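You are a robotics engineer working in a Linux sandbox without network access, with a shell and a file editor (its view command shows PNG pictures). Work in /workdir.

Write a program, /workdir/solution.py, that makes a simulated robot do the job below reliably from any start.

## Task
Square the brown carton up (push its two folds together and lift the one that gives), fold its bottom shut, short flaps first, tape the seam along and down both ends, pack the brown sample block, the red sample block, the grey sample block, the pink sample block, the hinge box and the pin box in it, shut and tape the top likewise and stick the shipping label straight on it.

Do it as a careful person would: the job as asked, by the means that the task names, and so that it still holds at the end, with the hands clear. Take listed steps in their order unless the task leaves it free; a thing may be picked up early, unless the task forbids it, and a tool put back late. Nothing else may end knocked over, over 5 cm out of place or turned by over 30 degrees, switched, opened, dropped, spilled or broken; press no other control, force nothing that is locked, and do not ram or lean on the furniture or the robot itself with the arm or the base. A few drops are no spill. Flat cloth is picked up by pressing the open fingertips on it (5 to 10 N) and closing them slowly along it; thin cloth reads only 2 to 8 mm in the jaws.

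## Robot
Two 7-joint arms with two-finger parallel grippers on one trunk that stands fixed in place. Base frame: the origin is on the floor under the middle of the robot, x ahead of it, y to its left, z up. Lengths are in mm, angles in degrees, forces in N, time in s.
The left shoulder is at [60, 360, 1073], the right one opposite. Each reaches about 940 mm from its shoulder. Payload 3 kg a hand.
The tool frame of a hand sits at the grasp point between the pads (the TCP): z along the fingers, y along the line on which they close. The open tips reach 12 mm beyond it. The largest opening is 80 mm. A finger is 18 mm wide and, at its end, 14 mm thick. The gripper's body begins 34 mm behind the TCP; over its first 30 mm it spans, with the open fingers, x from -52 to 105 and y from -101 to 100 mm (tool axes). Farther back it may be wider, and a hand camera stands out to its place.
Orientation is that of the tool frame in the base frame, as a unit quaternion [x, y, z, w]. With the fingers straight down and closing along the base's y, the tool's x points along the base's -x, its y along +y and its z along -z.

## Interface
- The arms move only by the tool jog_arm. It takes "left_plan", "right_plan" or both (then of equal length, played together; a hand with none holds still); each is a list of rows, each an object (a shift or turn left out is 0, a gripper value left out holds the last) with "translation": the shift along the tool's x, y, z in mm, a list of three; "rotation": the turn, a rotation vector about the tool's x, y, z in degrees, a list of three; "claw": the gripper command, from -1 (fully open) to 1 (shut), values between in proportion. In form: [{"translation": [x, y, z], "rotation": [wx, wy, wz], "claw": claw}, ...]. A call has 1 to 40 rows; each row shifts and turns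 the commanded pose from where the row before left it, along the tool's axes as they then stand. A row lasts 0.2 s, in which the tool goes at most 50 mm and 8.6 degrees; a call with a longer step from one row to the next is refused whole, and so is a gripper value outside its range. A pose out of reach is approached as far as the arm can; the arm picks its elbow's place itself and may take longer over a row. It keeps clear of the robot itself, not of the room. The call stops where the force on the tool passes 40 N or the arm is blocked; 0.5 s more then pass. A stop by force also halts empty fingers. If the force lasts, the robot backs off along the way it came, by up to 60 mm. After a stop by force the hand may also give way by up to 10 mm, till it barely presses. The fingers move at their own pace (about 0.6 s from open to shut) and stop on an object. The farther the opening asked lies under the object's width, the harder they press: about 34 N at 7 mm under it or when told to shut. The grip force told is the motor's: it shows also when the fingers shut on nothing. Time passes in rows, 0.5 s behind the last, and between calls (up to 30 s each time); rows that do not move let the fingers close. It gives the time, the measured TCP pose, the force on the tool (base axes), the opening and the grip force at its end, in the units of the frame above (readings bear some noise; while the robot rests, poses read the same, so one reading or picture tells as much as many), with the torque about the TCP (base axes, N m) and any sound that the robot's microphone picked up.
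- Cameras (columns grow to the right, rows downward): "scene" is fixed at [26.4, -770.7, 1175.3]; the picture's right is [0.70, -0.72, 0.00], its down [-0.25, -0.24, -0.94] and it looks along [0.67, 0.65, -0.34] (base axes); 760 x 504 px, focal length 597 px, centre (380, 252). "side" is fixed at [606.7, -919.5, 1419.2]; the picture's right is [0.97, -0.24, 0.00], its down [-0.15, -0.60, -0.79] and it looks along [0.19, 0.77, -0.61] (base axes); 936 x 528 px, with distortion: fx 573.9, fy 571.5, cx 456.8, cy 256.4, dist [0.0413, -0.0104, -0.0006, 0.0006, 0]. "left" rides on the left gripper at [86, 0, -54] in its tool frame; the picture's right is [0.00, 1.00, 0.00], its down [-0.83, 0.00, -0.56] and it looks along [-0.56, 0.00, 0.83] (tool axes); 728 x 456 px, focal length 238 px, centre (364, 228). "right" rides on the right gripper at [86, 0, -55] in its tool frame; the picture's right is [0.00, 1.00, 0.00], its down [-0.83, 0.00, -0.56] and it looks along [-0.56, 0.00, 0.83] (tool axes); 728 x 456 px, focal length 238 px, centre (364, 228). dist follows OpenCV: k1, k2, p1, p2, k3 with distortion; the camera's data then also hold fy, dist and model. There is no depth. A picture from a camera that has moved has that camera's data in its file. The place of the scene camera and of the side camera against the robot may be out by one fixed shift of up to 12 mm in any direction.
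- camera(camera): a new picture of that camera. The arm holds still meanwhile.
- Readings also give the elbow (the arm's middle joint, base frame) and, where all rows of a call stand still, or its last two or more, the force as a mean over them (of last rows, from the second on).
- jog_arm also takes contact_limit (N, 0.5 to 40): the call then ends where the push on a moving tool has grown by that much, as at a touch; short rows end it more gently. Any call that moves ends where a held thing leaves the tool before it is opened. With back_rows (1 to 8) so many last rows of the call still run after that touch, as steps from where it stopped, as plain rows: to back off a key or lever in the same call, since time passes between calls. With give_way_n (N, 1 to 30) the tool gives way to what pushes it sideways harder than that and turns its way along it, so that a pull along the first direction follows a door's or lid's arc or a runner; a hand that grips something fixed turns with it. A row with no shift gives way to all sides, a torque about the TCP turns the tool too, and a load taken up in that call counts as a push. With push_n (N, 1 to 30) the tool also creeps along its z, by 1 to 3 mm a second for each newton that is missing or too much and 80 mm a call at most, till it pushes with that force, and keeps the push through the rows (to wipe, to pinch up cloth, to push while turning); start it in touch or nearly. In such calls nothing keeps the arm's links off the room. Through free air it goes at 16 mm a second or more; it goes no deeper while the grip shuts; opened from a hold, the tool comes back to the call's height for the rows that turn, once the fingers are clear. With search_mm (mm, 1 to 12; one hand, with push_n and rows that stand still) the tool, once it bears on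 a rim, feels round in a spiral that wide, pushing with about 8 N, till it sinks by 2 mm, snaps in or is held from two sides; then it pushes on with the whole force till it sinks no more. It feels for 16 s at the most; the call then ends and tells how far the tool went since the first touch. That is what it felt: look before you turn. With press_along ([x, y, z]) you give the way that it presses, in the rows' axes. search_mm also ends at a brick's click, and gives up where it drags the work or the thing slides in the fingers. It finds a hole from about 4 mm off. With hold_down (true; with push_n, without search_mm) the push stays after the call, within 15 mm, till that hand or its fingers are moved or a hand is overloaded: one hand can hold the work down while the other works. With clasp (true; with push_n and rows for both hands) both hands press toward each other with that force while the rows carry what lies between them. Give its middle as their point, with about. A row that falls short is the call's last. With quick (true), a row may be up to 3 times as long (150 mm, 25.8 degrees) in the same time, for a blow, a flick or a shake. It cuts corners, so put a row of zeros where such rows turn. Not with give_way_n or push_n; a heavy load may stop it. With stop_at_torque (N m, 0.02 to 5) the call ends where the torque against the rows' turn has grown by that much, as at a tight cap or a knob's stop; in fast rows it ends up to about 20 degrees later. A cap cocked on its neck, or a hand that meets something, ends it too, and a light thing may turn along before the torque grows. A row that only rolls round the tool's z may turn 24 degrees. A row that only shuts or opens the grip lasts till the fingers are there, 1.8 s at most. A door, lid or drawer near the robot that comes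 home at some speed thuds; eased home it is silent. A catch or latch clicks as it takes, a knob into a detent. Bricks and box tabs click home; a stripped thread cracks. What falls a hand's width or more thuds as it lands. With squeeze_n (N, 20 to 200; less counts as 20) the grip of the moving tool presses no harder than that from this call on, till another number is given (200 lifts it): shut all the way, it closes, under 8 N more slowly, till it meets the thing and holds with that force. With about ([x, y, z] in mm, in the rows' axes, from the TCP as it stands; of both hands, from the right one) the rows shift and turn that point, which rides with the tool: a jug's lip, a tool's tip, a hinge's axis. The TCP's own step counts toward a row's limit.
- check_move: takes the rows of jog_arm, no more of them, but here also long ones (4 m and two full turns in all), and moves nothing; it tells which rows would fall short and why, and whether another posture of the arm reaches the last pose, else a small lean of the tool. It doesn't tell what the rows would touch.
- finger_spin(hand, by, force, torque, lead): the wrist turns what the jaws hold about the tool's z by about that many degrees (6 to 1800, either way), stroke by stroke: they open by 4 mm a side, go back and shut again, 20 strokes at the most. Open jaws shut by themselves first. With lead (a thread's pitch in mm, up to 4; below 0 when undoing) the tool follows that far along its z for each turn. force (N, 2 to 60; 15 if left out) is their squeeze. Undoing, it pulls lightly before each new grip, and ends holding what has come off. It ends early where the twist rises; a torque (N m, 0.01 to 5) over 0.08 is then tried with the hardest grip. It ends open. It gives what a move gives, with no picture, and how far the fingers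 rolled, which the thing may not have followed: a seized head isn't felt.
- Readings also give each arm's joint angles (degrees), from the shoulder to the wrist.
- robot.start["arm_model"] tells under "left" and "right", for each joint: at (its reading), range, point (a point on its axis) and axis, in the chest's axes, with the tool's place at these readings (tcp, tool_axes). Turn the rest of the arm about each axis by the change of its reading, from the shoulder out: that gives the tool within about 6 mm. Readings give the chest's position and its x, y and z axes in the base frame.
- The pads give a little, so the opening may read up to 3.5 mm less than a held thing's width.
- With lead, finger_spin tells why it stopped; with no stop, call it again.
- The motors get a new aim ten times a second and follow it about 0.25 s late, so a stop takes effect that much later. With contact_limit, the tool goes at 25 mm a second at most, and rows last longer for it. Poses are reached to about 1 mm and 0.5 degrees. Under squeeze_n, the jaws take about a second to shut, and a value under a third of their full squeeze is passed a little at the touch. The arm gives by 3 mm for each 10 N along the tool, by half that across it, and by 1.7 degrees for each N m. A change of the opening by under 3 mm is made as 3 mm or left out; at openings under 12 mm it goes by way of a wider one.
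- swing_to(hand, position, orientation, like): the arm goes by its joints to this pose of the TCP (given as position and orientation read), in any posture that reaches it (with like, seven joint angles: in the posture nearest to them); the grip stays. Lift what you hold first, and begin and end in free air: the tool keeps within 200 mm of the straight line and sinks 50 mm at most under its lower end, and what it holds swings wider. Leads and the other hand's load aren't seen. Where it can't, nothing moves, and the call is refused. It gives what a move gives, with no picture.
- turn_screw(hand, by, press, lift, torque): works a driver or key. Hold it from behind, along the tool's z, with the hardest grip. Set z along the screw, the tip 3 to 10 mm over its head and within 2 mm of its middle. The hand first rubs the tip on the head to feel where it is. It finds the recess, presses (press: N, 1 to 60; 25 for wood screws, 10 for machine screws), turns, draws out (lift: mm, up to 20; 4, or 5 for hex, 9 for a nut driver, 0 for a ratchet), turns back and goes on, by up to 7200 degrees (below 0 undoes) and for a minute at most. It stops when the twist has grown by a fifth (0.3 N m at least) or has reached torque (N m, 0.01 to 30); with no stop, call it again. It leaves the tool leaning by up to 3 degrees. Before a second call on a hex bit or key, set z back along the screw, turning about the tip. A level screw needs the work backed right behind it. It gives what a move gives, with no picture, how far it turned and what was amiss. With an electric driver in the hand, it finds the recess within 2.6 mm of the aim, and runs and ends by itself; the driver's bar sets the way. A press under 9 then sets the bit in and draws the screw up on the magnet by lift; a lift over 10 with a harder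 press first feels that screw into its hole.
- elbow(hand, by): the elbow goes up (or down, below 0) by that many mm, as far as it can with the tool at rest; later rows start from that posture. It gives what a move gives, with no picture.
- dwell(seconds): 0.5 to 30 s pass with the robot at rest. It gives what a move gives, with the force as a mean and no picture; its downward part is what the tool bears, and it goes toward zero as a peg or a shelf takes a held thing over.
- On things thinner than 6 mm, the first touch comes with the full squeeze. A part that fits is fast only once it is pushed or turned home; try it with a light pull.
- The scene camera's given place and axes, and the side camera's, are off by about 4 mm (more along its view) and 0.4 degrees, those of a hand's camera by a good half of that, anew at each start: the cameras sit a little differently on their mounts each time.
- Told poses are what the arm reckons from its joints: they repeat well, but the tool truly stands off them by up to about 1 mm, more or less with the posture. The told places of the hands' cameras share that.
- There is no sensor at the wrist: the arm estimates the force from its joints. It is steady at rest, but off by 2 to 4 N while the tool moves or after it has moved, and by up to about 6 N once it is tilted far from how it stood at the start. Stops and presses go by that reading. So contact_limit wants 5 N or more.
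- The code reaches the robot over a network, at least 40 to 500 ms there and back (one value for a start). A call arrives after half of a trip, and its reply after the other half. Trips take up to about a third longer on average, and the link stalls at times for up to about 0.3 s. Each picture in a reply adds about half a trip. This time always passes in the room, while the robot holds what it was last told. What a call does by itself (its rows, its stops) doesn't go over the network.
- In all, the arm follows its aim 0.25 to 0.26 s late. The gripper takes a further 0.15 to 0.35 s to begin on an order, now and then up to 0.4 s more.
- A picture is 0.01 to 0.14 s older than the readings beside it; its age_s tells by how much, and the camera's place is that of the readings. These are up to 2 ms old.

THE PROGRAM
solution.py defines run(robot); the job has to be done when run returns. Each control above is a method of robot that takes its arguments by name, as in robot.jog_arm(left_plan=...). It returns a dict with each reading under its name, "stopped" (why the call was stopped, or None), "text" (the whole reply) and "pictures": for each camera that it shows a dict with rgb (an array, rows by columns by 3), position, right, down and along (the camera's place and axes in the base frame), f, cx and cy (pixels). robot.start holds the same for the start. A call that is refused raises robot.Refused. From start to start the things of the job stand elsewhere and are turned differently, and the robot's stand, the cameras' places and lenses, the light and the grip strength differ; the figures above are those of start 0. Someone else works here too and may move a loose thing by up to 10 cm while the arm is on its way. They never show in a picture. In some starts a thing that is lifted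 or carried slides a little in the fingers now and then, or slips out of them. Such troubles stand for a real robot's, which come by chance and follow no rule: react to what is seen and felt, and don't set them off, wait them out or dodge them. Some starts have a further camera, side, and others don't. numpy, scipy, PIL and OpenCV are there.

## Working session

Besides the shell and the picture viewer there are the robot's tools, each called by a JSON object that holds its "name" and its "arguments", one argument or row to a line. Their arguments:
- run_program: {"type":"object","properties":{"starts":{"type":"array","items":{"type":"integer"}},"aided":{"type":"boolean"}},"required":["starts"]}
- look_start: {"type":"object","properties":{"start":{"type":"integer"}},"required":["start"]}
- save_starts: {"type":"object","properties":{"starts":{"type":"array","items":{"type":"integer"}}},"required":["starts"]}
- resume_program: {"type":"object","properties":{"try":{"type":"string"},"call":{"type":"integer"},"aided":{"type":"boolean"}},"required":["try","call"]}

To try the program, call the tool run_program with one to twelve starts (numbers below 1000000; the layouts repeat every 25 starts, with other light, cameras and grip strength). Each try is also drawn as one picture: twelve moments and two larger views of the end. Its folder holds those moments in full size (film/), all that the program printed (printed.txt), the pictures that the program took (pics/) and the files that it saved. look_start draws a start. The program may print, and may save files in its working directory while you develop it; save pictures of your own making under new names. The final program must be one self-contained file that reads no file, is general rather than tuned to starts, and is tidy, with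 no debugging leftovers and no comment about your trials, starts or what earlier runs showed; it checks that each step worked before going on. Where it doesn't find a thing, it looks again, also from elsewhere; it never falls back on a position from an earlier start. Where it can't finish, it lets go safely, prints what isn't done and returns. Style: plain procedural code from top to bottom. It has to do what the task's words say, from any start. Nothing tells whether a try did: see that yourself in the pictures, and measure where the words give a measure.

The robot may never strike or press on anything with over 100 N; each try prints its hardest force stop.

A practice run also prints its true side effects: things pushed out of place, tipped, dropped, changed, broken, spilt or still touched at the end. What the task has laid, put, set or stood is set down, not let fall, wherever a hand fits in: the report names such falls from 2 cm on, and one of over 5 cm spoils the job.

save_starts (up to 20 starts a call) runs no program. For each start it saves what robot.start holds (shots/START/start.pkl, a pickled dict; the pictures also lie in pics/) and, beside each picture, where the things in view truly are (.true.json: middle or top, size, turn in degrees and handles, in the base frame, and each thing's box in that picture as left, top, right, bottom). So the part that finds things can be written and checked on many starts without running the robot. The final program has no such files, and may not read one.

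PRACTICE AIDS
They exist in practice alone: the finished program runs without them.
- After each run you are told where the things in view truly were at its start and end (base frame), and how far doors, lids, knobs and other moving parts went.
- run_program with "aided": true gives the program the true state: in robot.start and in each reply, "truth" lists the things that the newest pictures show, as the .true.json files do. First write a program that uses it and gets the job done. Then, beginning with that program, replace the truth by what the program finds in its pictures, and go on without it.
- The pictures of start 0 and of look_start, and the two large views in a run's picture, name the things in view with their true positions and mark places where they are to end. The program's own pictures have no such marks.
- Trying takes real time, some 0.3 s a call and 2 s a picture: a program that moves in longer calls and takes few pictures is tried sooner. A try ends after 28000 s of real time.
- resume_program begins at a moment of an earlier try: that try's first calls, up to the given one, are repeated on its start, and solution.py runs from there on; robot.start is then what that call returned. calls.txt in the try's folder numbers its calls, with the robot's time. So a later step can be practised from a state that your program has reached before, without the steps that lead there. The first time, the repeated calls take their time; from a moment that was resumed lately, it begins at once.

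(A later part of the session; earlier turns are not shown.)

```bash
cd /workdir && cat src/d_survey.py src/e_gun.py src/f_items.py
```

```text
# ---------------------------------------------------------------- looking over the table

def survey():
    """Finds how the cameras sit on their mounts, and where everything lies."""
    pics = {hand: [] for hand in HANDS}
    for left, right in (((646, 130, 1060, 0, 0), (620, -400, 1100, 0, 0)),
                        ((690, 190, 1030, 15, 15), (690, -560, 1050, 15, -15)),
                        ((670, 40, 1030, 8, -15), (690, -340, 1060, 18, 5))):
        travel(*((vec(x, y, z), rot(Z, yaw) @ rot(Y, pitch) @ DOWN, 80) for x, y, z, pitch, yaw in (left, right)))
        for hand in HANDS:
            pics[hand].append(note(state["robot"].camera(camera=hand))["pictures"][hand])
    for hand in HANDS:
        state[hand, "mount error"] = mount_error([prepare(pic, hand, 80) for pic in pics[hand]])
        pics[hand] = [prepare(pic, hand, 80) for pic in pics[hand]]
    state["label"] = best_of(see_label, pics["left"], "the label")
    state["table end"] = np.median([see_table_end(pic) for pic in pics["left"]])
    state["gun"] = best_of(see_gun, pics["right"], "the tape gun")
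    state["carton"] = best_of(see_flat_carton, pics["right"][::-1], "the carton")
    state["items"] = {name: best_of(lambda pic: see_item(pic, name, ITEM_AREA), pics["left"], "the " + name) for name in ITEMS}


def best_of(see, pics, what):
    """What see finds in the picture that shows it best."""
    best, best_quality = None, 0.5
    for pic in pics:
        values, quality = see(pic)
        if quality > best_quality:
            best, best_quality = values, quality
        if best_quality > 0.9:
            break
    if best is None:
        raise Trouble(what + " was not found")
    return best


def find_carton(guess, upper, lower, lying=False):
    """Looks at the opened carton from both sides, and notes where it is and in what shape."""
    guesses = [vec(*guess[:4])]
    for lift, reach in ((0, 0), (70, -60), (30, 60)):
        middle, turn = carton_pose(guess, lying, lower)
        target = middle + (0 if lying else 25) * Z
        height = middle[2] + (300 if lying else 290) + lift
        travel(*(facing(hand, vec(600 + reach, middle[1] + 330 * SIDE[hand], height), target) for hand in HANDS))
        state["views"] = [look(hand) for hand in HANDS]
        for start in guesses:
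            values, quality = see_carton(state["views"], start, upper, lower, lying)
            if quality > 0.55:
                state["carton"], state["shape"] = values, (upper, lower, lying)
                return values
        guesses = [vec(*values[:2], guess[2] + yaw, guess[3]) for yaw in (0, 30, -30)]
    raise Trouble("the carton was not found")


def carton_is_at(place, slack=20):
    values = state["carton"]
    return np.linalg.norm(values[:2] - place[:2]) < slack and abs(values[2] - place[2]) < 7


# ---------------------------------------------------------------- the tape gun

GUN_PARK = vec(630, -760, 0, 0)
GUN_GRIP = vec(62, 0, 31)


def gun_grip(values):
    """The grip on the gun that lies at values: from above, on the handle, close to the roll."""
    turn = rot(Z, values[2])
    return vec(*values[:2], TABLE) + turn @ GUN_GRIP, turn @ DOWN


def handle_in_hand():
    """How deep the gun's handle lies between the fingers and how it is tilted there, as the hand's camera sees it."""
    pic = look("right")
    position, turn = measured("right")
    handle = cuboid((-50, -11, 15), (62, 11, 43)) - GUN_GRIP

    def shape(values):
        return [handle @ (turn @ DOWN @ rot(Y, values[1])).T + position + values[0] * turn[:, 2]]

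    return fit(shape, (0, 0), (10, 10), [(pic, colour_mask(pic, "red"))], (16, 8, 4))[0]


def gun_sits_well():
    return 17 < opening("right") < 24 and np.abs(handle_in_hand() - state["handle"]).max() < 4


def butt_grips(values, pitches=(0,)):
    """Grips on the end of the gun's handle, with the hand either way round."""
    turn = rot(Z, values[2])
    position = vec(*values[:2], TABLE) + turn @ vec(-42, 0, 28)
    return [(position, turn @ rot(Z, spin) @ rot(Y, pitch) @ DOWN) for pitch in pitches for spin in (0, 180)]


def ease(*holds):
    return min(25, *(leeway("right", hold) for hold in holds))


def find_gun():
    """Looks for the gun from above where it was last, and else from further up."""
    for attempt in range(8):
        x, y = state["gun"][:2]
        above = (vec(min(x + 30, 60 + np.sqrt(max(750 ** 2 - (y + 360) ** 2, 0))), y, TABLE + 180), DOWN, 50)
        close = attempt % 4 < 2
        travel(right=above if close else (vec(660, -400 - 200 * (attempt % 2), 1050), rot(Y, 15) @ DOWN, 50))
        values, quality = see_gun(look("right"))
        if quality > 0.5:
            moved = np.linalg.norm(values[:2] - (x, y)) > 25
            state["gun"] = values
            if close and not moved:
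                return values
    raise Trouble("the tape gun was not found")


def close_on_gun(hold):
    """Comes down on the handle and grips it. Tells whether that worked, and else rises again."""
    travel(right=shifted(hold, 80 * Z, 50))
    move(right=shifted(hold, 35 * Z))
    if not move(right=hold, contact_limit=15):
        grip("right", 0, squeeze_n=200)
        if 17 < opening("right") < 24:
            return True
    let_gun_go()
    return False


def let_gun_go():
    grip("right", 50)
    state["right", "load"] = None
    rise("right", TABLE + 150)


def slide_gun(values):
    """Slides and turns a gun that the arm can't take as it lies toward where it can."""
    goal = values + vec(*35 * unit(vec(640, -640) - values[:2]), np.clip(np.clip(values[2], -45, 45) - values[2], -40, 40), 0)
    start, end = max(zip(*(butt_grips(place, (0, -14, 20, 40)) for place in (values, goal))), key=lambda holds: ease(*holds))
    if close_on_gun(start):
        move(right=shifted(end, Z), speed=60, turn=20)
        let_gun_go()
        state["gun"] = goal


def turn_gun_over(values, hold):
    """Lets a gun that lies on its back swing down from the fingers, and lays it down toward its other side."""
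    turn = rot(Z, 180 - values[2]) @ hold[1]
    if close_on_gun(hold):
        move(right=[shifted(hold, 150 * Z), (vec(620, -680, 1075), hold[1])], speed=100)
        way = [(vec(900 - 320 * sin(angle), -680, TABLE + 31 + 300 * cos(angle)), rot(Y, 0.6 * angle - 54) @ turn) for angle in range(15, 91, 5)]
        travel(right=(vec(620, -680, 1075), turn))
        move(right=[shifted(way[0], 15 * Z), *way], speed=80, turn=25)
        let_gun_go()
        state["gun"] = vec(622, -680, 0, 0)


def take_gun():
    for _ in range(12):
        values = find_gun()
        hold = max(butt_grips(values), key=ease) if values[3] else gun_grip(values)
        if ease(hold) < 20:
            slide_gun(values)
        elif values[3]:
            turn_gun_over(values, hold)
        elif close_on_gun(hold):
            state.setdefault("gun's place", values)
            state["handle"], state["right", "load"] = handle_in_hand(), values
            move(right=shifted(hold, 45 * Z), speed=40)
            if gun_sits_well():
                return
            put_gun(values)
    raise Trouble("the tape gun could not be picked up")


def put_gun(values):
    """Lays the gun down by feel, as it may have slid in the fingers."""
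    hold = gun_grip(values)
    if opening("right") > 10:
        travel(right=shifted(hold, 45 * Z))
    if opening("right") > 10:
        move(right=hold, contact_limit=10, speed=20)
    state["gun"] = values
    let_gun_go()


def carry_gun_off(values):
    """Takes the gun from over the carton to the table, at values."""
    travel(right=shifted(gun_grip(GUN_PARK), 120 * Z))
    put_gun(values)


def move_gun(goal, lies_well):
    for _ in range(4):
        values = find_gun()
        if lies_well(values) and not values[3]:
            return
        take_gun()
        put_gun(goal)
    raise Trouble("the tape gun could not be laid in its place")


def park_gun():
    """Lays the gun out of the carton's way."""
    move_gun(GUN_PARK, lambda values: values[1] < GUN_PARK[1] + 30)


def put_gun_back():
    place = state["gun's place"]
    move_gun(place, lambda values: np.linalg.norm(values[:2] - place[:2]) < 25 and abs(values[2] - place[2]) < 12)


# ---------------------------------------------------------------- handling the items

PACKING_PLACE = vec(608, -175, 0)
FLAT_BOUNDS, OPEN_BOUNDS = ((-136, -205, 0), (136, 205, 12)), ((-92, -127, 0), (92, 127, 192))
OFF_MIDDLE = 15.5
OVER_FLAPS = 990


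def item_points(name, place):
    return placed([lattice(*item_bounds(name))], *place)[0]


def obstacles(name, carton):
    """What stands round an item, each as (place, lower corner, upper corner)."""
    others = [(place, *item_bounds(other)) for other, place in state["items"].items() if other != name]
    return others + [(state["label"], (-35, -62, 0), (87, 62, 77)), (state["label"], (-60, -41, 70), (0, 41, 77)), carton]


def clearance(points, boxes):
    gaps = []
    for place, low, high in boxes:
        local = (points - vec(*place[:2], TABLE)) @ rot(Z, place[2])
        gaps.append(np.linalg.norm(np.maximum(np.maximum(low - local, local - high), 0), axis=1).min())
    return min(gaps)


def hand_room(pose, boxes):
    """How far the left hand keeps off the boxes in that pose and above it; 0 if the arm can't take it."""
    points = hand_points(*pose)
    room = clearance(np.vstack([points, points + 40 * Z]), boxes)
    fits = room > 3.5 and points[:, 2].min() > TABLE + 4 and all(reachable("left", shifted(pose, lift * Z)) for lift in (0, 110))
    return room if fits else 0


def item_grip(name, place, turn):
    """The left hand's open grip on the item at place, turned against it by turn.

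    Only the grips across its width, with turn 0 or 180, fit into the carton.
    """
    length, width, height = ITEMS[name][1]
    axes, lengthwise = rot(Z, place[2] + turn), bool(turn % 180)
    position = vec(*place[:2], TABLE + 12 + 0.5 * height) - (0 if lengthwise else OFF_MIDDLE) * axes[:, 0]
    return position, axes @ DOWN, 80 if lengthwise else width + 14


def best_grip(name, place, boxes, turns=(0, 180, 90, 270)):
    """The turn of the grip that suits best, or None if none has room."""
    rooms = {turn: hand_room(item_grip(name, place, turn), boxes) for turn in turns}
    turn = max(turns, key=lambda turn: rooms[turn] * (0.01 if turn % 180 else 1))
    return turn if rooms[turn] else None


def on_table(points):
    return points[:, 0].min() > TABLE_FRONT + 10 and points[:, 1].max() < state["table end"] - 10


def free_place(name, turn, boxes, keep_off=None):
    """The nearest place out of the carton's way where the item can be put down and, if possible, be taken for packing."""
    here = state["items"][name][:2]
    spots = [vec(x, y) for x in range(580, 830, 15) for y in range(30, 420, 15) if np.linalg.norm(here - (x, y)) > 10]
    spots.sort(key=lambda spot: np.linalg.norm(spot - here) + 2 * max(np.linalg.norm(spot - shoulder("left")[:2]) - 720, 0))
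    if keep_off is not None:
        spots = [spot for spot in spots if np.linalg.norm(spot - keep_off) > max(140, np.linalg.norm(here - keep_off) + 40)]
    later = boxes[:-1] + [(PACKING_PLACE, *OPEN_BOUNDS)]
    for margin, room in ((32, 8), (24, 6), (12, 3), (8, -1)):
        for place in (vec(*spot, yaw) for spot in spots for yaw in (90, 0, 270, 180)):
            points = item_points(name, place)
            if (on_table(points) and clearance(points, boxes) > margin and hand_room(item_grip(name, place, turn), boxes) > margin / 4
                    and max(hand_room(item_grip(name, place, turn), later) for turn in (0, 180)) > room):
                return place
    return None


def touches_on(name):
    """Poses in which both fingertips, or one of the open fingers, rest on the middle of the item."""
    top = vec(*state["items"][name][:2], TABLE + ITEMS[name][1][2])
    for aside, width in ((0, 16), (46, 80), (-46, 80)):
        for pitch in (0, -14, 20, 40):
            for turn in (rot(Z, yaw) @ rot(Y, pitch) @ DOWN for yaw in range(0, 360, 20)):
                yield top + aside * turn[:, 1] + (12 * cos(pitch) + 9 * abs(sin(pitch))) * Z, turn, width


def best_drag(name, boxes):
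    """A pose of the fingertips on the item and a shift that brings it where it can be gripped, or None."""
    place = state["items"][name]
    points = item_points(name, place)
    rooms = [(hand_room(touch, boxes), touch) for touch in touches_on(name)]
    touches = [touch for room, touch in sorted(rooms, key=lambda pair: -min(pair[0], 10)) if room][:24]
    least = min(5, clearance(points, boxes) - 1)
    for length in range(20, 215, 15) if touches else ():
        for shift in (length * vec(cos(heading), sin(heading), 0) for heading in range(0, 360, 15)):
            steps = np.linspace(0 * shift, shift, length // 15 + 2)
            if not on_table(points + shift) or clearance(np.vstack([points + step for step in steps]), boxes) <= max(least, 0):
                continue
            if max(hand_room(item_grip(name, place + shift, turn), boxes) for turn in (0, 180, 90, 270)) > 8:
                for touch in touches:
                    if all(hand_room(shifted(touch, step, touch[2]), boxes) for step in steps[:0:-1]):
                        return touch, shift
    return None


def find_items(names):
    """Looks over the table again for these items."""
    missing = list(names)
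    for x, y, pitch, yaw in ((670, 110, 8, 0), (690, 220, 15, 15), (670, 20, 8, -15), (600, 120, 0, 0)):
        rise("left", OVER_FLAPS)
        travel(left=(vec(x, y, 1030), rot(Z, yaw) @ rot(Y, pitch) @ DOWN, 80))
        pic = look("left")
        for name in list(missing):
            place, quality = see_item(pic, name, ITEM_AREA)
            if quality > 0.6:
                state["items"][name] = place
                missing.remove(name)
        if not missing:
            return
    raise Trouble(f"the {missing[0]} was not found")


def lies_at(seen, place, slack):
    return np.linalg.norm(seen[:2] - place[:2]) < slack and abs(wrap(seen[2] - place[2], 180)) < slack


def approach_item(name, pose, height):
    """Comes down over the item and looks. Tells whether it still lies there, and else finds all items anew."""
    place = state["items"][name]
    for seen_from_afar in (False, True):
        travel(left=raised("left", (*pose[:2], 80), height))
        move(left=shifted(pose, 90 * Z))
        settle("left")
        seen, quality = see_item_near(look("left"), name, place)
        if quality > 0.5 and lies_at(seen, place, 10):
            state["items"][name] = vec(*seen[:2], place[2] + wrap(seen[2] - place[2], 180))
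            return True
        if seen_from_afar:
            return True
        find_items(state["items"])
        if not lies_at(state["items"][name], place, 4):
            return False
        state["items"][name] = place


def holds_item(name, turn):
    return abs(opening("left") + 1 - ITEMS[name][1][0 if turn % 180 else 1]) < 4


def set_item_down(hold, height, lowest=TABLE):
    """Sets the held item down by feel, at about the pose hold but not under lowest, lets go and rises to height."""
    move(left=shifted(hold, max(16, lowest + 8 - hold[0][2]) * Z), speed=120)
    settle("left")
    move(left=shifted(hold, max(-5, lowest - hold[0][2]) * Z), contact_limit=6, speed=20)
    grip("left", hold[2])
    state["left", "load"] = None
    move(left=shifted(aim("left"), 30 * Z), speed=80)
    rise("left", height)


def bring_item(name, turn, goal, height):
    """Picks the item up and brings it over the pose goal, at height. Tells whether it is then in the hand."""
    if not approach_item(name, item_grip(name, state["items"][name], turn), height):
        return False
    hold = item_grip(name, state["items"][name], turn)
    move(left=[shifted(hold, 60 * Z, hold[2]), shifted(hold, 28 * Z)], speed=120)
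    if not move(left=hold, contact_limit=7):
        grip("left", 0, squeeze_n=20)
        state["left", "load"] = hold
        move(left=shifted(hold, 15 * Z), speed=40)
        if not holds_item(name, turn):
            set_item_down(hold, height)
        rise("left", height)
        if holds_item(name, turn) and state["left", "load"]:
            travel(left=raised("left", goal[:2], height))
            settle("left")
            if holds_item(name, turn):
                return True
    state["left", "load"] = None
    find_items(state["items"])
    return False


def carry_item(name, turn, place, height):
    goal = item_grip(name, place, turn)
    if bring_item(name, turn, goal, height):
        set_item_down(goal, height)
        state["items"][name] = place


def drag_item(name, touch, shift, height):
    planned = state["items"][name]
    if approach_item(name, touch, height):
        touch = shifted(touch, vec(*(state["items"][name] - planned)[:2], 0), touch[2])
        grip("left", touch[2], squeeze_n=200)
        move(left=shifted(touch, 12 * Z), speed=100)
        move(left=shifted(touch, -6 * Z), contact_limit=6, speed=20)
        move(left=[shifted(aim("left"), -1.5 * Z), shifted(aim("left"), shift - 1.5 * Z)], speed=50)
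        rise("left", height)
        state["items"][name] = state["items"][name] + shift


def make_room(name, carton, height):
    """Takes one step toward a good place for the item: carries it there, drags it free, or moves a neighbour off."""
    here = state["items"][name][:2]
    for other in sorted(state["items"], key=lambda other: np.linalg.norm(state["items"][other][:2] - here)):
        boxes = obstacles(other, carton)
        turn = best_grip(other, state["items"][other], boxes)
        place = None if turn is None else free_place(other, turn, boxes, None if other == name else here)
        if place is not None:
            return carry_item(other, turn, place, height)
        drag = turn is None and best_drag(other, boxes)
        if drag:
            return drag_item(other, *drag, height)
    raise Trouble(f"there is no room to get at the {name}")


def clear_carton_area():
    """Moves the items that lie where the carton is to be worked on."""
    for _ in range(16):
        in_the_way = [name for name, place in state["items"].items() if item_points(name, place)[:, 1].min() < -22]
        if not in_the_way:
            return
        make_room(min(in_the_way, key=lambda name: state["items"][name][0]), (state["carton"], *FLAT_BOUNDS), 880)
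    raise Trouble("the table could not be cleared for the carton")
```

```bash
cd /workdir && cat src/g_square.py src/h_flaps.py src/i_tape.py
```

```text
# ---------------------------------------------------------------- squaring the carton up

SQUARING_PLACE = vec(675, -300, 0)
TAPING_PLACE = vec(685, -270, 48)
SIDEWAYS = tool(-Z, Y)


def find_flat_carton():
    for lift in (0, 60, 120):
        travel(right=(vec(state["carton"][0] - 30, state["carton"][1] - 20, 1040 + lift), rot(Y, 18) @ DOWN, 80))
        values, quality = see_flat_carton(look("right"))
        if quality > 0.5:
            state["carton"] = values
            return values
    raise Trouble("the flat carton was not found")


def slide_flat_carton():
    """Slides the flat carton under the fingertips to where both hands can get at its folds."""
    for _ in range(5):
        x, y, yaw = find_flat_carton()
        way = vec(*(SQUARING_PLACE[:2] - (x, y)), 0)
        if np.linalg.norm(way) < 15:
            return
        touch = (vec(x, y, TABLE + 30) + 30 * unit(way), rot(Z, yaw) @ DOWN, 60)
        travel(right=shifted(touch, 30 * Z, 60))
        move(right=shifted(touch, -16 * Z), contact_limit=8)
        move(right=[shifted(aim("right"), -3.5 * Z), shifted(aim("right"), way - 3.5 * Z)], speed=80)
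        rise("right", TABLE + 100)
    raise Trouble("the flat carton could not be slid into place")


def fold_poses(angle, squeeze, place=SQUARING_PLACE):
    """The hands at the two folds, with the short walls raised by angle and the fingers squeeze mm inside the folds.

    The left hand leans away from the rising wall, and the carton slides to the right to make room for that.
    """
    tilt = np.clip(0.8 * (angle - 25), 0, 20)
    lean = rot(X, -tilt) @ SIDEWAYS
    height = 14.5 + 0.2 * tilt
    slide = np.clip(2 * (angle - 15), 0, 130)
    room = 9
    if angle > 17:
        corners = vec((-52, 0, -34), (-52, 0, -94)) @ lean.T + (height - 3.5) * Z
        room = max(room, *((3.5 - corners[:, 2] * cos(angle)) / sin(angle) - corners[:, 1]))
    left = vec(-20, 205 + room - squeeze - slide, height)
    right = vec(-20, -44 - 170 * cos(angle) - 3 * sin(angle) + squeeze - slide, 11 + 170 * sin(angle))
    origin, turn = vec(*place[:2], TABLE), rot(Z, place[2])
    return {"left": (origin + turn @ left, turn @ lean, 20), "right": (origin + turn @ right, turn @ SIDEWAYS, 20)}


def open_carton():
    """Pushes the folds together and lifts the one that gives, on past square, so that the carton stays open."""
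    for _ in range(3):
        slide_flat_carton()
        wide = fold_poses(2, -10, state["carton"])
        travel(*(shifted(wide[hand], 110 * Z, 20) for hand in HANDS))
        move_both([{hand: shifted(wide[hand], 30 * Z) for hand in HANDS}])
        move_both([wide], speed=60)
        move_both([fold_poses(2, 2, state["carton"]), fold_poses(2, 2)], speed=30, turn=10)
        for angle, squeeze in ((2, 15), (8, 15), (14, 10), (20, 7), (30, 5), (45, 3)):
            move_both([fold_poses(angle, squeeze)], speed=20)
        move_both([fold_poses(angle, 2.5) for angle in (*np.linspace(45, 114, 9), *range(105, 44, -10))], speed=50)
        move(shifted(aim("left"), 10 * Y), shifted(aim("right"), -15 * Y), speed=30)
        move(shifted(aim("left"), vec(0, 30, 200)), shifted(aim("right"), vec(0, -20, 120)))
        values = find_carton((SQUARING_PLACE[0], SQUARING_PLACE[1] - 104, 0, 46), OPEN, OPEN, lying=True)
        if values[3] > 30:
            return
    raise Trouble("the carton did not open")


def stand_carton():
    """Takes the lying carton by its upper flap and stands it on end, bottom up."""
    values = state["carton"]
    middle, axes = carton_pose(values, True, OPEN)
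    turn = rot(Z, values[2])
    edge = middle + axes @ vec(85 * sin(values[3]) + 1.75, 0, 135)
    pivot = middle + axes @ vec(-85 * sin(values[3]) - 3.5, 0, -137)

    def pitched(angle):
        return rot(Y, angle) @ rot(Z, 25) @ tool(X, Y)

    def hooked(angle, width):
        return pivot + turn @ rot(Y, angle) @ turn.T @ (edge + turn @ (6 * X) - pivot), turn @ pitched(15), width

    travel(left=REST["left"])
    move(right=glide("right", (edge + turn @ vec(-60, -25, 130), turn @ pitched(45), 36), like=(-30, 7, 15, -150, 110, 130, -5)))
    move(right=(edge + turn @ vec(-50, -20, 35), turn @ pitched(25)), speed=120)
    move(right=[(edge + turn @ vec(-25, -10, 6), turn @ pitched(15)), hooked(0, 36)], speed=60)
    move(right=[hooked(3, 20), hooked(8, 10), hooked(14, 0)], speed=50)
    grip("right", 0)
    move(right=[(vec(edge[0] + 50, edge[1] + 20, 1040), pitched(40)), (vec(660, -300, 1075), pitched(70)),
                (vec(715, -240, 1040), pitched(90))], speed=100, turn=25)
    move(right=(vec(715, -240, 1008), pitched(90)), speed=50)
    grip("right", 30)
    rise("right", 1100)
    find_carton((645, -245, 0, 55), OPEN, OPEN)


def flap_pinch(place, shear, z, width):
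    """Both hands from above on the short flaps of the carton that stands at place, its short walls turned to shear."""
    turn = rot(Z, place[2] + shear - 90) @ DOWN
    return {hand: (vec(*place[:2], z) + rot(Z, place[2]) @ (121.7 * SIDE[hand] * Y), turn, width) for hand in HANDS}


def carry_by_flaps(goal, lower, bends=()):
    """Takes the carton by its short flaps, bends its walls to the angles bends, and sets it down at goal."""
    values = state["carton"]
    start, shears = values[:3], (values[3], *bends)
    z = carton_pose(values, False, lower)[0][2] + 123
    travel(*flap_pinch(start, shears[0], z + 75, 50).values())
    move_both([flap_pinch(start, shears[0], z, 50)], speed=80)
    move_both([flap_pinch(start, shears[0], z, 0)], squeeze_n=200)
    move_both([flap_pinch(start, shear, z + 5, 0) for shear in shears], turn=25)
    move_both([flap_pinch(place, shears[-1], z + 5, 0) for place in np.linspace(start, goal, 7)[1:]], speed=100, turn=20)
    move_both([flap_pinch(goal, shears[-1], z, 0)])
    move_both([flap_pinch(goal, shears[-1], z, 60)])
    move_both([flap_pinch(goal, shears[-1], z + 75, 60)])
    if abs(find_carton((*goal, 90), OPEN, lower)[3] - 90) > 7:
        raise Trouble("the carton does not stay square")
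    if not carton_is_at(goal):
        raise Trouble("the carton slipped while it was carried")


def square_carton():
    """Bends the walls well past square, so that they spring back to square."""
    carry_by_flaps(TAPING_PLACE, OPEN, (135, 94))


# ---------------------------------------------------------------- folding the flaps

def set_rim(values, lower):
    """Notes the frame of the rim that is being worked on: origin in its middle, y along the seam, z up."""
    middle, turn = carton_pose(values, False, lower)
    state["rim"] = middle + 52 * Z, turn


def at_rim(position, turn, *width):
    origin, axes = state["rim"]
    return (origin + axes @ position, axes @ turn, *width)


def short_flap_poses(y, z, lean):
    return {hand: at_rim(vec(-33, SIDE[hand] * y, z), rot(X, -SIDE[hand] * lean) @ DOWN, 80) for hand in HANDS}


def fold_short_flaps(lower):
    """Each hand's inner finger bends a short flap down against the wall, so that it springs back to level."""
    set_rim(state["carton"], lower)
    travel(*short_flap_poses(190, 125, 0).values())
    move_both([short_flap_poses(190, 75, 0)], speed=100)
    move_both([short_flap_poses(*step) for step in ((135, 72, 0), (128, 50, 6), (128, 18, 12), (128, -5, 12), (131, -24, 5),
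                                                    (145, -24, 0), (159, -24, 0), (159, -24, 0))], speed=40)
    move_both([short_flap_poses(*step) for step in ((135, -24, 3), (128, -5, 10), (128, 30, 10), (135, 110, 0))], speed=80)
    if min(find_carton(state["carton"], (0, 0, 90, 90), lower)[6:]) < 60:
        raise Trouble("a short flap stands up again")


def long_flap_poses(far, near, gap=0, y=60):
    """The shut fingertips gap mm off the outsides of the long flaps, when these are folded by the angles far and near."""
    poses = {}
    for hand, angle, turn in (("left", far, rot(X, -30) @ rot(Y, 30) @ rot(Z, 180) @ DOWN), ("right", near, rot(Y, -28) @ DOWN)):
        s = SIDE[hand]
        along, normal = vec(-s * sin(angle), 0, cos(angle)), vec(s * cos(angle), 0, sin(angle))
        nearest = (cuboid((-9, -14, 12), (9, 14, 12)) @ turn.T @ normal).min()
        poses[hand] = at_rim(vec(85 * s, y, 0) + 62 * along + (2 + gap - nearest) * normal, turn, 0)
    return poses


def fold_long_flaps(lower):
    """Creases the long flaps one after the other, so that one hand can press them shut."""
    set_rim(state["carton"], lower)
    start = long_flap_poses(0, 0, 25)
    travel(*(shifted(start[hand], 90 * Z, 0) for hand in HANDS))
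    move_both([start, long_flap_poses(0, 0, 6)], speed=100)
    move_both([long_flap_poses(*angles) for angles in ((0, 0), (10, 10), (20, 20), (35, 35), (50, 50), (65, 45), (78, 40), (88, 35),
                                                       (70, 45), (50, 55), (45, 70), (42, 80), (42, 88))], speed=45)
    end = long_flap_poses(35, 35, 30)
    move_both([long_flap_poses(42, 65), long_flap_poses(42, 42), end, {hand: shifted(end[hand], 60 * Z) for hand in HANDS}], speed=80)
    if min(find_carton(state["carton"], (42, 42, 90, 90), lower)[4:6]) < 25:
        raise Trouble("a long flap stands up again")


def hold_pose(angle, gap=0):
    """The left hand, near the seam's far end, with a fingertip gap mm off the far flap; once that is shut, the other is on the near flap."""
    along, normal = vec(-sin(angle), 0, cos(angle)), vec(cos(angle), 0, sin(angle))
    return at_rim(vec(67, 95, 15) + 67 * along + (2 + gap) * normal, rot(X, -30) @ rot(Z, -90) @ DOWN, 36)


def pin_pose(angle, gap=0):
    return long_flap_poses(0, angle, gap, -70)["right"]


def hold_flaps_shut(lower):
    """Presses both long flaps shut with the left hand, which stays there.

    The right hand shuts the near flap first and pins the carton with it, or the light carton would slide away.
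    """
    set_rim(state["carton"], lower)
    far, near = np.minimum(state["carton"][4:6], 90)
    travel(shifted(hold_pose(far, 15), 60 * Z, 36), shifted(pin_pose(near, 15), 60 * Z, 0))
    settle(*HANDS)
    move([hold_pose(far, 15), hold_pose(far, 2)], [pin_pose(near, 15), pin_pose(near, 2)], speed=60)
    move(right=[pin_pose(angle) for angle in np.linspace(near, 90, 6)] + [pin_pose(90, -9)], speed=40)
    move(left=[hold_pose(angle) for angle in np.linspace(far, 90, 6)] + [hold_pose(90, -13)], speed=40)
    move(right=[pin_pose(90, 30), shifted(pin_pose(90, 100), state["rim"][1] @ (-40 * Y))], speed=80)
    if measured("left")[0][2] - state["rim"][0][2] > 17:
        raise Trouble("the long flaps would not shut")
    travel(right=facing("right", at_rim(vec(-190, -190, 230), DOWN)[0], state["rim"][0]))
    values, quality = see_carton([look(hand) for hand in HANDS], state["carton"], SHUT, lower)
    if quality < 0.5:
        raise Trouble("the shut carton was not found")
    state["carton"] = values
    set_rim(values, lower)


# ---------------------------------------------------------------- taping

TAPING_POSTURE = (-10, 45, -10, -75, 105, 108, 140)
END, TOP = 136.5, 13.0
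GUN_LENGTH = 175.0


def gun_pose(y, z, lean):
    """The right hand when the gun's roller is at y, z of the rim's frame and its handle trails by lean."""
    u, v = -sin(lean) * Y - cos(lean) * Z, sin(lean) * Z - cos(lean) * Y
    return at_rim(vec(-2, y, z) - state["gun length"] * u + 27 * v, np.column_stack([u, v, np.cross(u, v)]) @ DOWN)


def steady_pose(above, aside=0, back=0):
    """The left hand's shut fingers on the far flap, beside the gun's way."""
    return at_rim(vec(65 + aside, 60 + back, 18 + above), rot(Z, -70) @ rot(X, -42) @ rot(Z, -115) @ DOWN, 0)


def roll(*steps, speed=30):
    """Leads the roller through steps (y, z, lean) and gives what was heard meanwhile."""
    state["heard"], state["roller"] = "", steps[-1]
    move(right=[gun_pose(*step) for step in steps], speed=speed, turn=18)
    if not 17 < opening("right") < 25:
        raise Trouble("the gun has slipped in the fingers")
    return state["heard"]


def bring_gun():
    """Fetches the gun, and feels with its roller for the carton's top, which tells how far it stands out of the hand."""
    state["gun length"] = GUN_LENGTH
    take_gun()
    move(right=shifted(aim("right"), 100 * Z))
    move(right=glide("right", gun_pose(-175, 60, -30), like=TAPING_POSTURE), speed=150, turn=30)
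    state["roller"] = (-95, TOP, -2)
    touch = shifted(gun_pose(*state["roller"]), -45 * state["rim"][1][:, 0])
    move(right=shifted(touch, 30 * Z), speed=100, turn=25)
    if not gun_sits_well() or not move(right=shifted(touch, -12 * Z), contact_limit=6, speed=15):
        raise Trouble("the gun has shifted in the fingers")
    state["gun length"] += aim("right")[0][2] - touch[0][2]
    if abs(state["gun length"] - GUN_LENGTH) > 15:
        raise Trouble("the gun has slid in the fingers")
    move(shifted(aim("left"), (hold_pose(90, -11)[0][2] - aim("left")[0][2]) * Z), shifted(aim("right"), 20 * Z), speed=30)


def take_bearings():
    """Lets the right hand rest in free air, and notes the force that it then feels and its opening."""
    settle("right")
    state["free"] = vec(*state["now"]["right_ft_force"]), opening("right")


def presses_hard(inward, limit):
    """Whether the gun is pushed back with more than limit, or pries the jaws open."""
    force, width = state["free"]
    return (force - state["now"]["right_ft_force"]) @ state["rim"][1] @ vec(0, *inward) > limit or opening("right") > width + 0.4


def press_on(path, inward, most):
    """Rolls the tape on, stretch by stretch. Where none is heard to unroll, it goes over that stretch again, further inward.

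    Gives how much further that was in the end.
    """
    depth = 0
    for stretch in zip(path, path[1:]):
        while "rip" not in roll(*(step + depth * vec(*inward, 0) for step in stretch)):
            if depth >= most or presses_hard(inward, 7):
                break
            depth += 2
    return depth


def let_flaps_go():
    """Takes the left hand from the flaps to just over the place where it steadies the carton."""
    way = [hold_pose(90, 30), shifted(hold_pose(90, 50), state["rim"][1] @ (90 * X), 0)] if opening("left") > 10 else []
    move(left=way + [steady_pose(30, 30)], speed=80)


def roll_tape():
    """Rolls the tape up one end wall, along the seam and down the other end wall, and cuts it there.

    The roller goes round the corners in the air, because it would jam on them.
    """
    roll((-150, 35, -25), (-155, 0, -38), (-147, -62, -38), speed=70)
    take_bearings()
    press_on([(3.5 - END, z, -38) for z in (-62, -40, -23, -2)], (1, 0), 8)
    roll((-END, 8, -36), (-131, 18, -22), (-118, 20, -2))
    take_bearings()
    press_on([(y, TOP - 1.5, -2) for y in (-118, *range(-110, 0, 20))], (0, -1), 4)
    let_flaps_go()
    move(left=steady_pose(8), speed=80)
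    settle("left")
    move(left=steady_pose(-10), speed=30)
    press_on([(y, TOP - 1.5, -2) for y in (*range(-10, 100, 20), 121)], (0, -1), 4)
    roll((125, TOP + 3, 5), (135, TOP + 3, 35), (END + 7, 6, 56), (END + 7, -12, 56))
    take_bearings()
    wall = END - press_on([(END + 1, -12, 56), (END, -14, 56)], (-1, 0), 10)
    roll((wall - 1, -26, 56))
    wall -= press_on([(wall - 1, -26, 56), (wall - 1.5, -48, 56)], (-1, 0), 4)
    for deeper in (1.5, 3.5, 5.5):
        if "snap" in roll((wall - deeper, -55, 56), (wall - deeper, -55, 39), speed=20) or "snap" in roll((wall - deeper, -55, 36)):
            return
    raise Trouble("the tape was not cut")


def draw_back():
    """Takes the left hand and the gun off the carton, wherever they are on it."""
    let_flaps_go()
    move(left=steady_pose(170, 190, 200), speed=120)
    if state["roller"] is not None:
        y, z, lean = state["roller"]
        if abs(y) > 125:
            y = 172 * np.sign(y)
            move(right=gun_pose(y, z + 2, lean), speed=50)
        move(right=[gun_pose(y, 60, np.clip(lean, -30, 20)), gun_pose(-60, 90, 0)], speed=120, turn=30)


def shows_tape(pic, y, z):
    """Whether the spot y, z of the rim's frame looks more orange than the card beside it."""
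    origin, axes = state["rim"]
    spots = project(pic, origin + vec(*((x, y, z) for x in (0, -55, 55))) @ axes.T).astype(np.float32)
    middle, *beside = cv2.remap(cv2.blur(pic["red"] - pic["blue"], (5, 5)), spots[None, :, 0], spots[None, :, 1], cv2.INTER_LINEAR)[0]
    return middle > np.mean(beside) + 0.13


def tape_is_whole():
    origin, axes = state["rim"]
    travel(right=facing("right", origin + axes @ vec(-150, -270, 130), origin - 30 * Z))
    spots = [(y, 0) for y in range(10, 120, 20)] + [(123.5, z) for z in (-12, -28, -46)]
    pics = {hand: look(hand) for hand in HANDS}
    return all(shows_tape(pics[hand], SIDE[hand] * y, z) for hand in HANDS for y, z in spots)


def tape_seam(lower):
    if not carton_is_at(TAPING_PLACE):
        carry_between_hands(TAPING_PLACE, lower)
        find_carton((*TAPING_PLACE, 90), *state["shape"])
    hold_flaps_shut(lower)
    state["roller"] = None
    try:
        bring_gun()
        roll_tape()
    finally:
        draw_back()
    carry_gun_off(GUN_PARK if lower == OPEN else state["gun's place"])
    set_rim(find_carton(state["carton"], SHUT, lower), lower)
    if min(state["carton"][4:6]) < 80:
        raise Trouble("the tape does not hold the flaps")
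    if not tape_is_whole():
        raise Trouble("the tape has a gap")
```

```bash
cd /workdir && cat src/j_turn.py src/k_pack.py src/l_label.py src/m_run.py; cat dev/gs.py; cat dev/r2.py; cat dev/mk.sh
```

```text
# ---------------------------------------------------------------- turning the carton over

TURNING_PLACE = vec(640, -240, 0)
LEVEL_POSTURES = ((-10, 45, -20, -100, -115, 125, 25), (-28, 40, 8, -110, 76, 92, -16))


def upright_clasp(place, shear, z, gap):
    """Both hands from above, the sides of their fingers gap mm off the end walls of the carton at place."""
    middle, turn = vec(*place[:2], z), rot(Z, place[2] + shear - 90)
    return {hand: (middle + rot(Z, place[2]) @ (SIDE[hand] * (132.5 + gap) * Y), turn @ tool(-Z, SIDE[hand] * Y), 60) for hand in HANDS}


def carry_between_hands(goal, lower):
    """Takes the shut carton between both hands and sets it down at goal."""
    values = state["carton"]
    start, shear = values[:3], values[3]
    z = carton_pose(values, False, lower)[0][2] + 35
    travel(*upright_clasp(start, shear, z + 70, 12).values())
    move_both([upright_clasp(start, shear, z, 12)], speed=80)
    settle(*HANDS)
    move_both([upright_clasp(start, shear, z, -2.5), upright_clasp(start, shear, z + 6, -2.5)], speed=25)
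    move_both([upright_clasp(place, shear, z + 6, -2.5) for place in np.linspace(start, goal, 8)[1:]], speed=100, turn=25)
    move_both([upright_clasp(goal, shear, z, -2.5), upright_clasp(goal, shear, z, 20)], speed=30)
    move_both([upright_clasp(goal, shear, z + 70, 40)])
    state["carton"] = vec(*goal, *values[3:])


def level_clasp(middle, roll, gap):
    """Both hands nearly level, their fingertips gap mm off the end walls, rolled toward the robot."""
    return {hand: (middle + SIDE[hand] * (137.4 + gap) * Y, rot(Y, -roll) @ tool(vec(0, -SIDE[hand] * sin(75), -cos(75)), Z), 44)
            for hand in HANDS}


def tumble(point, angle, start, goal):
    """Gives the carton, tipped by angle so far, a quarter turn between the hands, which hold it at its point.

    Its middle goes from start to goal, and its lowest edge stays close to the table.
    """
    corners = np.vstack(carton_parts(90, SHUT, OPEN)) - point

    def held(turned, lift, gap):
        turn = rot(Y, angle + turned)
        middle = start + (goal - start) * np.clip(turned / 30 - 2, 0, 1) + turn @ point
        return level_clasp(vec(*middle[:2], TABLE + lift - (corners @ turn.T)[:, 2].min()), 90 - turned, gap)

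    travel(*held(0, 60 if angle else 130, 30 if angle else 70).values(), like=LEVEL_POSTURES)
    move_both([held(0, 0, 12)], speed=80)
    settle(*HANDS)
    move_both([held(0, 0, -3.5), held(0, 8, -3.5)], speed=25)
    move_both([held(turned, 8, -3.5) for turned in range(10, 91, 10)], speed=100, turn=25)
    move_both([held(90, 0, -3.5), held(90, 0, 10)], speed=25)
    move_both([held(90, 60, 30)])


def turn_carton_over():
    carry_between_hands(TURNING_PLACE, OPEN)
    tumble(vec(0, 0, 0), 0, TURNING_PLACE, TURNING_PLACE)
    tumble(vec(-33, 0, -27.5), 90, TURNING_PLACE, PACKING_PLACE)
    move(*(shifted(aim(hand), vec(0, 40 * SIDE[hand], 160)) for hand in HANDS))
    values = find_carton((*PACKING_PLACE, 90), OPEN, SHUT)
    set_rim(values, OPEN)
    if sum(shows_tape(pic, y, 0) for pic in state["views"] for y in range(-90, 91, 30)) > 10:
        state["shape"] = (SHUT, OPEN, False)
        raise Trouble("the carton is still bottom up")


# ---------------------------------------------------------------- packing

WRIST_OVER_FLAPS = 777


def packing_grip(name):
    """The grip on the item where it belongs: in two piles in the carton's middle, which leaves the short flaps room to swing down."""
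    names, values = list(ITEMS), state["carton"]
    k = names.index(name)
    yaw = values[2] + 180 * (k % 2)
    hold = item_grip(name, (*values[:2] + 42 * vec(cos(yaw), sin(yaw)), yaw), 0)
    return shifted(hold, (4 + sum(ITEMS[under][1][2] for under in names[k % 2:k:2])) * Z, hold[2])


def bring_for_packing(name):
    carton = (state["carton"], *OPEN_BOUNDS)
    for _ in range(12):
        turn = best_grip(name, state["items"][name], obstacles(name, carton), (0, 180))
        if turn is None:
            make_room(name, carton, OVER_FLAPS)
        elif bring_item(name, turn, packing_grip(name), OVER_FLAPS):
            return
    raise Trouble(f"the {name} could not be picked up")


def watch_carton():
    """Where the right hand's camera sees the open carton."""
    pic, values = look("right"), state["carton"]
    return fit(lambda place: carton_shape([*place, *values[2:]], SHUT), values[:2], (20, 20), [(pic, colour_mask(pic, "brown"))], (16, 8, 4))[0]


def pack_items():
    """The left hand packs, while the right hand's camera watches that the carton stays where it is."""
    if not carton_is_at(PACKING_PLACE, 7):
        carry_by_flaps(PACKING_PLACE, SHUT)
    values = state["carton"]
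    travel(right=facing("right", vec(600, values[1] - 420, 1120), vec(*values[:2], 850)))
    find_items(state["items"])
    before = watch_carton()
    for name in list(state["items"]):
        bring_for_packing(name)
        if np.linalg.norm(watch_carton() - before) > 6:
            raise Trouble("the carton has been moved")
        set_item_down(packing_grip(name), OVER_FLAPS, WRIST_OVER_FLAPS)
        del state["items"][name]
    find_carton(values, OPEN, SHUT)


# ---------------------------------------------------------------- labelling

LABEL_PITCH = 45
LABEL_ASIDE = 40
LABELLING_PLACE = vec(628, -318, 35)


def label_pinch(values, lift, width, gap=0):
    """The hand whose lower finger is gap mm under the label's free end, when that is lifted by lift."""
    turn = rot(Z, values[2])
    along, normal = vec(cos(LABEL_PITCH), 0, -sin(LABEL_PITCH)), vec(sin(LABEL_PITCH), 0, cos(LABEL_PITCH))
    end = vec(-57 + 0.25 * lift, 0, 75 + lift)
    return vec(*values[:2], TABLE) + turn @ (end + 3 * along + (width / 2 - gap) * normal), turn @ tool(along, Y), width


def label_pose(y, z, pitch, width=0):
    """The hand that lays the label along the seam, its free end first."""
    return at_rim(vec(-LABEL_ASIDE, y, z), tool(vec(0, -cos(pitch), -sin(pitch)), X), width)


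def dab_pose(x, y, above, pitch):
    """A hand's fingertips over the carton's top, leaning away from the hand that lays the label."""
    turn = tool(vec(0, cos(pitch), -sin(pitch)), -Y)
    return at_rim(vec(x, y, above) - turn @ vec(9, 0, 12), turn, 24)


def carry_to_labelling_place():
    """Brings the carton where it is clear of the feeder and both hands reach its top."""
    carry_between_hands(LABELLING_PLACE, SHUT)
    find_carton((*LABELLING_PLACE, 90), SHUT, SHUT)
    if not carton_is_at(LABELLING_PLACE):
        raise Trouble("the carton slipped while it was carried")


def find_label(hand):
    """Looks for the label on its feeder."""
    for back, height in ((205, 1010), (245, 1050), (225, 980)):
        target = vec(*state["label"][:2], TABLE + 75)
        travel(**{hand: (*facing(hand, target + vec(-back, 60 * SIDE[hand], height - target[2]), target), 80)})
        values, quality = see_label(look(hand))
        if quality > 0.5:
            state["label"] = values
            return values
    raise Trouble("the label was not found on its feeder")


def take_label():
    """Lifts the label's free end on the lower finger, pinches it and draws the label off its feeder."""
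    hand, other = HANDS if leeway("left", label_pinch(state["label"], 0, 40, 8)) > 20 else HANDS[::-1]
    state["label hands"] = hand, other
    travel(**{other: REST[other]})
    values = find_label(hand)
    back = rot(Z, values[2]) @ -X
    start = label_pinch(values, 0, 40, 8)
    travel(**{hand: shifted(start, 20 * back + 150 * Z, 40)})
    move(**{hand: shifted(start, 20 * back + 10 * Z)}, speed=120)
    settle(hand)
    move(**{hand: start}, speed=40)
    move(**{hand: [label_pinch(values, *step) for step in ((0, 40), (10, 36), (20, 26), (27, 12), (30, 0))]}, speed=20, squeeze_n=200)
    grip(hand, 0)
    move(**{hand: [shifted(aim(hand), 15 * back + 50 * Z), shifted(aim(hand), 50 * back + 150 * Z)]}, speed=80)
    seen, quality = see_label(look(hand))
    if quality > 0.5 and np.linalg.norm(seen[:2] - values[:2]) < 40:
        raise Trouble("the label stayed on its feeder")


def lay_label():
    """Lays the label on the carton, and pins it with the other hand while the glued finger pulls free."""
    hand, other = state["label hands"]
    values = state["carton"]
    set_rim(values[:4] + (0, 0, 180 * (hand == "right"), 0), SHUT)
    travel(**{hand: label_pose(5, 140, 45)})
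    travel(**{other: dab_pose(-LABEL_ASIDE, -130, 110, 60)})
    settle(*HANDS)
    seen, _ = see_carton([look(other)], values, SHUT, SHUT)
    if np.linalg.norm(seen[:2] - values[:2]) > 12:
        raise Trouble("the carton has been moved")
    move(**{hand: [label_pose(*step) for step in ((5, 90, 45), (12, 80, 45), (28, 58, 45), (38, 38, 47), (42, 28, 48))]}, speed=40)
    move(**{other: [dab_pose(-LABEL_ASIDE, -75, 25, 60), dab_pose(-LABEL_ASIDE, -42, 12, 60)]}, speed=80)
    move(**{other: dab_pose(-LABEL_ASIDE, -42, -6, 60)}, contact_limit=6, speed=15)
    move(**{other: shifted(aim(other), -3 * Z)})
    move(**{hand: label_pose(42, 32, 48, 12)})
    move(**{hand: label_pose(80, 32, 48)[:2]}, speed=15)
    move(**{hand: label_pose(110, 160, 48, 12)}, speed=120)
    move(**{other: dab_pose(-LABEL_ASIDE, -60, 160, 60)}, speed=120)


def find_label_on_carton():
    """Where the label lies in the frame of the carton's top, and how far it is turned against the seam."""
    values = find_carton(state["carton"], SHUT, SHUT)
    set_rim(values, SHUT)
    area = (values[0] - 170, values[0] + 170, values[1] - 170, values[1] + 170)
    seen = best_of(lambda pic: see_label(pic, 106, area), state["views"], "the label on the carton")
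    return (*(vec(*(seen[:2] - values[:2]), 0) @ state["rim"][1])[:2], wrap(seen[2] - values[2] - 90, 180))


def press_label():
    """Dabs the label down from end to end."""
    x, y, _ = find_label_on_carton()
    travel(REST["left"], dab_pose(x, y - 50, 120, 80))
    move(right=dab_pose(x, y - 50, 14, 80), speed=120)
    settle("right")
    move(right=dab_pose(x, y - 50, -6, 80), contact_limit=6, speed=15)
    top = aim("right")[0][2] - dab_pose(x, y, 0, 80)[0][2]
    move(right=[dab_pose(x, y + along, top + above, 80) for along in range(-50, 51, 14) for above in (6, -3, -3, 6)], speed=30)
    rise("right", 1000)
    x, y, turn = find_label_on_carton()
    if abs(turn) > 6 or abs(x) > 52 or abs(y) > 65:
        raise Trouble("the label does not lie straight on the carton's top")


# ---------------------------------------------------------------- the job

def back_off():
    """Lifts the hands clear, and puts back the gun or the item that they hold."""
    for hand in (*HANDS, "left"):
        position, turn = aim(hand)
        within_reach = [z for z in range(900, 1081, 20) if leeway(hand, (vec(*position[:2], z), turn)) > 25]
        try:
            if state[hand, "load"] is None and 1 < opening(hand) < 27:
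                grip(hand, 30)
            rise(hand, max(within_reach, default=0), speed=100)
        except Trouble as trouble:
            print(f"backing off: {trouble}")
    settle(*HANDS)
    if state["left", "load"] is not None:
        travel(left=shifted(state["left", "load"], 230 * Z))
        set_item_down(state["left", "load"], OVER_FLAPS)
    if state["right", "load"] is not None:
        carry_gun_off(GUN_PARK)


def persist(step, *args):
    """Does a step. If it goes wrong, backs off, looks for the carton again and tries anew."""
    for attempt in range(4):
        try:
            if attempt and state["shape"]:
                find_carton(state["carton"], *state["shape"])
            return step(*args)
        except Trouble as trouble:
            print(f"{step.__name__}: {trouble}")
            back_off()
    raise Trouble("it went wrong four times")


STEPS = (("find the things", survey),
         ("clear the carton's place", clear_carton_area),
         ("lay the tape gun aside", park_gun),
         ("open the carton", open_carton),
         ("stand it on end", stand_carton),
         ("square it up", square_carton),
         ("fold the bottom's short flaps", fold_short_flaps, OPEN),
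         ("fold the bottom's long flaps", fold_long_flaps, OPEN),
         ("tape the bottom", tape_seam, OPEN),
         ("lay the tape gun aside again", park_gun),
         ("turn the carton over", turn_carton_over),
         ("pack it", pack_items),
         ("carry it to the taping place", carry_by_flaps, TAPING_PLACE, SHUT),
         ("fold the top's short flaps", fold_short_flaps, SHUT),
         ("fold the top's long flaps", fold_long_flaps, SHUT),
         ("tape the top", tape_seam, SHUT),
         ("carry it to the labelling place", carry_to_labelling_place),
         ("take the label", take_label),
         ("lay it on the carton", lay_label),
         ("press it down", press_label),
         ("put the tape gun back", put_gun_back))


def run(robot):
    state.clear()
    state.update(robot=robot, now=dict(robot.start), heard="", shape=None)
    for hand in HANDS:
        state[hand, "aim"], state[hand, "load"] = measured(hand), None
    for k, (_, *step) in enumerate(STEPS):
        try:
            persist(*step)
        except (Trouble, robot.Refused) as trouble:
            print(f"Stopped, because {trouble}. Not done: {', '.join(what for what, *_ in STEPS[k:])}.")
            return
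    print("The carton is packed, taped and labelled.")
exec(open('/workdir/dev/g1.py').read())
import glob,os
def cases():
    out=[]
    for run in sorted(glob.glob('/workdir/runs/07[378]_start*')+glob.glob('/workdir/runs/069_start*')):
        if not os.path.exists(run+'/state_survey.pkl'): continue
        s=pickle.load(open(run+'/state_survey.pkl','rb')); fs=sorted(glob.glob(run+'/pics/*_left.png'))
        out+=[(run,f[:-4],s['items']['grey sample block']) for f in fs[1:4]]
        if os.path.exists(run+'/state_turn_carton_over.pkl'):
            s=pickle.load(open(run+'/state_turn_carton_over.pkl','rb'))
            k=[int(l.split()[0]) for l in open(run+'/trace.txt') if 'turn_carton_over' in l][-1]
            for f in fs:
                p=json.load(open(f[:-4]+'.json'))['position']
                if int(f[-12:-9])>k and abs(p[2]-1097)<8 and abs(p[1]-110)<8: out.append((run,f[:-4],s['items']['grey sample block'])); break
    return out
def pic_of(c):
    state.clear(); state.update(pickle.load(open(c[0]+'/state_survey.pkl','rb'))); return load(c[1],80)
if __name__=='__main__':
    C=cases(); print(len(C)); ims=[]
    for c in C:
        p=pic_of(c); x,y,_=c[2]; ims.append(from_above(p,p['rgb'][...,::-1].copy(),762,(x-55,x+55,y-55,y+55),1.1)[:100,:100])
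    ims+=[0*ims[0]]*(-len(ims)%14)
    cv2.imwrite('/tmp/m.png',np.vstack([np.hstack(ims[i:i+14]) for i in range(0,len(ims),14)]))

_run, _persist, _handle, _press_on, _gaps = run, persist, handle_in_hand, press_on, tape_is_whole
def persist(step, *args):
    _persist(step, *args); name = step.__name__ + ('2' if args and args[-1] == SHUT else '')
    pickle.dump(keep(), open(f'state_{name}.pkl', 'wb')); D.setdefault('done', []).append(f"{name}@{D['calls']}")
def handle_in_hand():
    v = _handle(); D.setdefault('handle', []).append(v); return v
def press_on(*a):
    d = _press_on(*a); D.setdefault('depth', []).append(d); return d
def tape_is_whole():
    g = _gaps(); say('whole', g, D.pop('depth', ''), round(state['gun length'], 1)); return g
_draw_back = draw_back
def draw_back():
    _draw_back()
_floc = find_label_on_carton
def find_label_on_carton():
    r = _floc(); t = tr('shipping label'); D['label'] = vec(*r); return r
def run(robot):
    D['quiet'] = True
    try: _run(Proxy(robot))
    finally: say(' '.join(D.get('done', [])[-2:]), 'label', D.get('label'), 'thuds', [l.split()[0] + l.split()[2] for l in open('trace.txt') if 'thud' in l])
#!/bin/bash
cd /workdir; cat src/[a-y]_*.py $(for f in "$@"; do echo dev/$f; done) > solution.py; python3 -m py_compile solution.py && python3 -m pyflakes solution.py 2>/dev/null | head; echo built $(wc -l < solution.py)
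```

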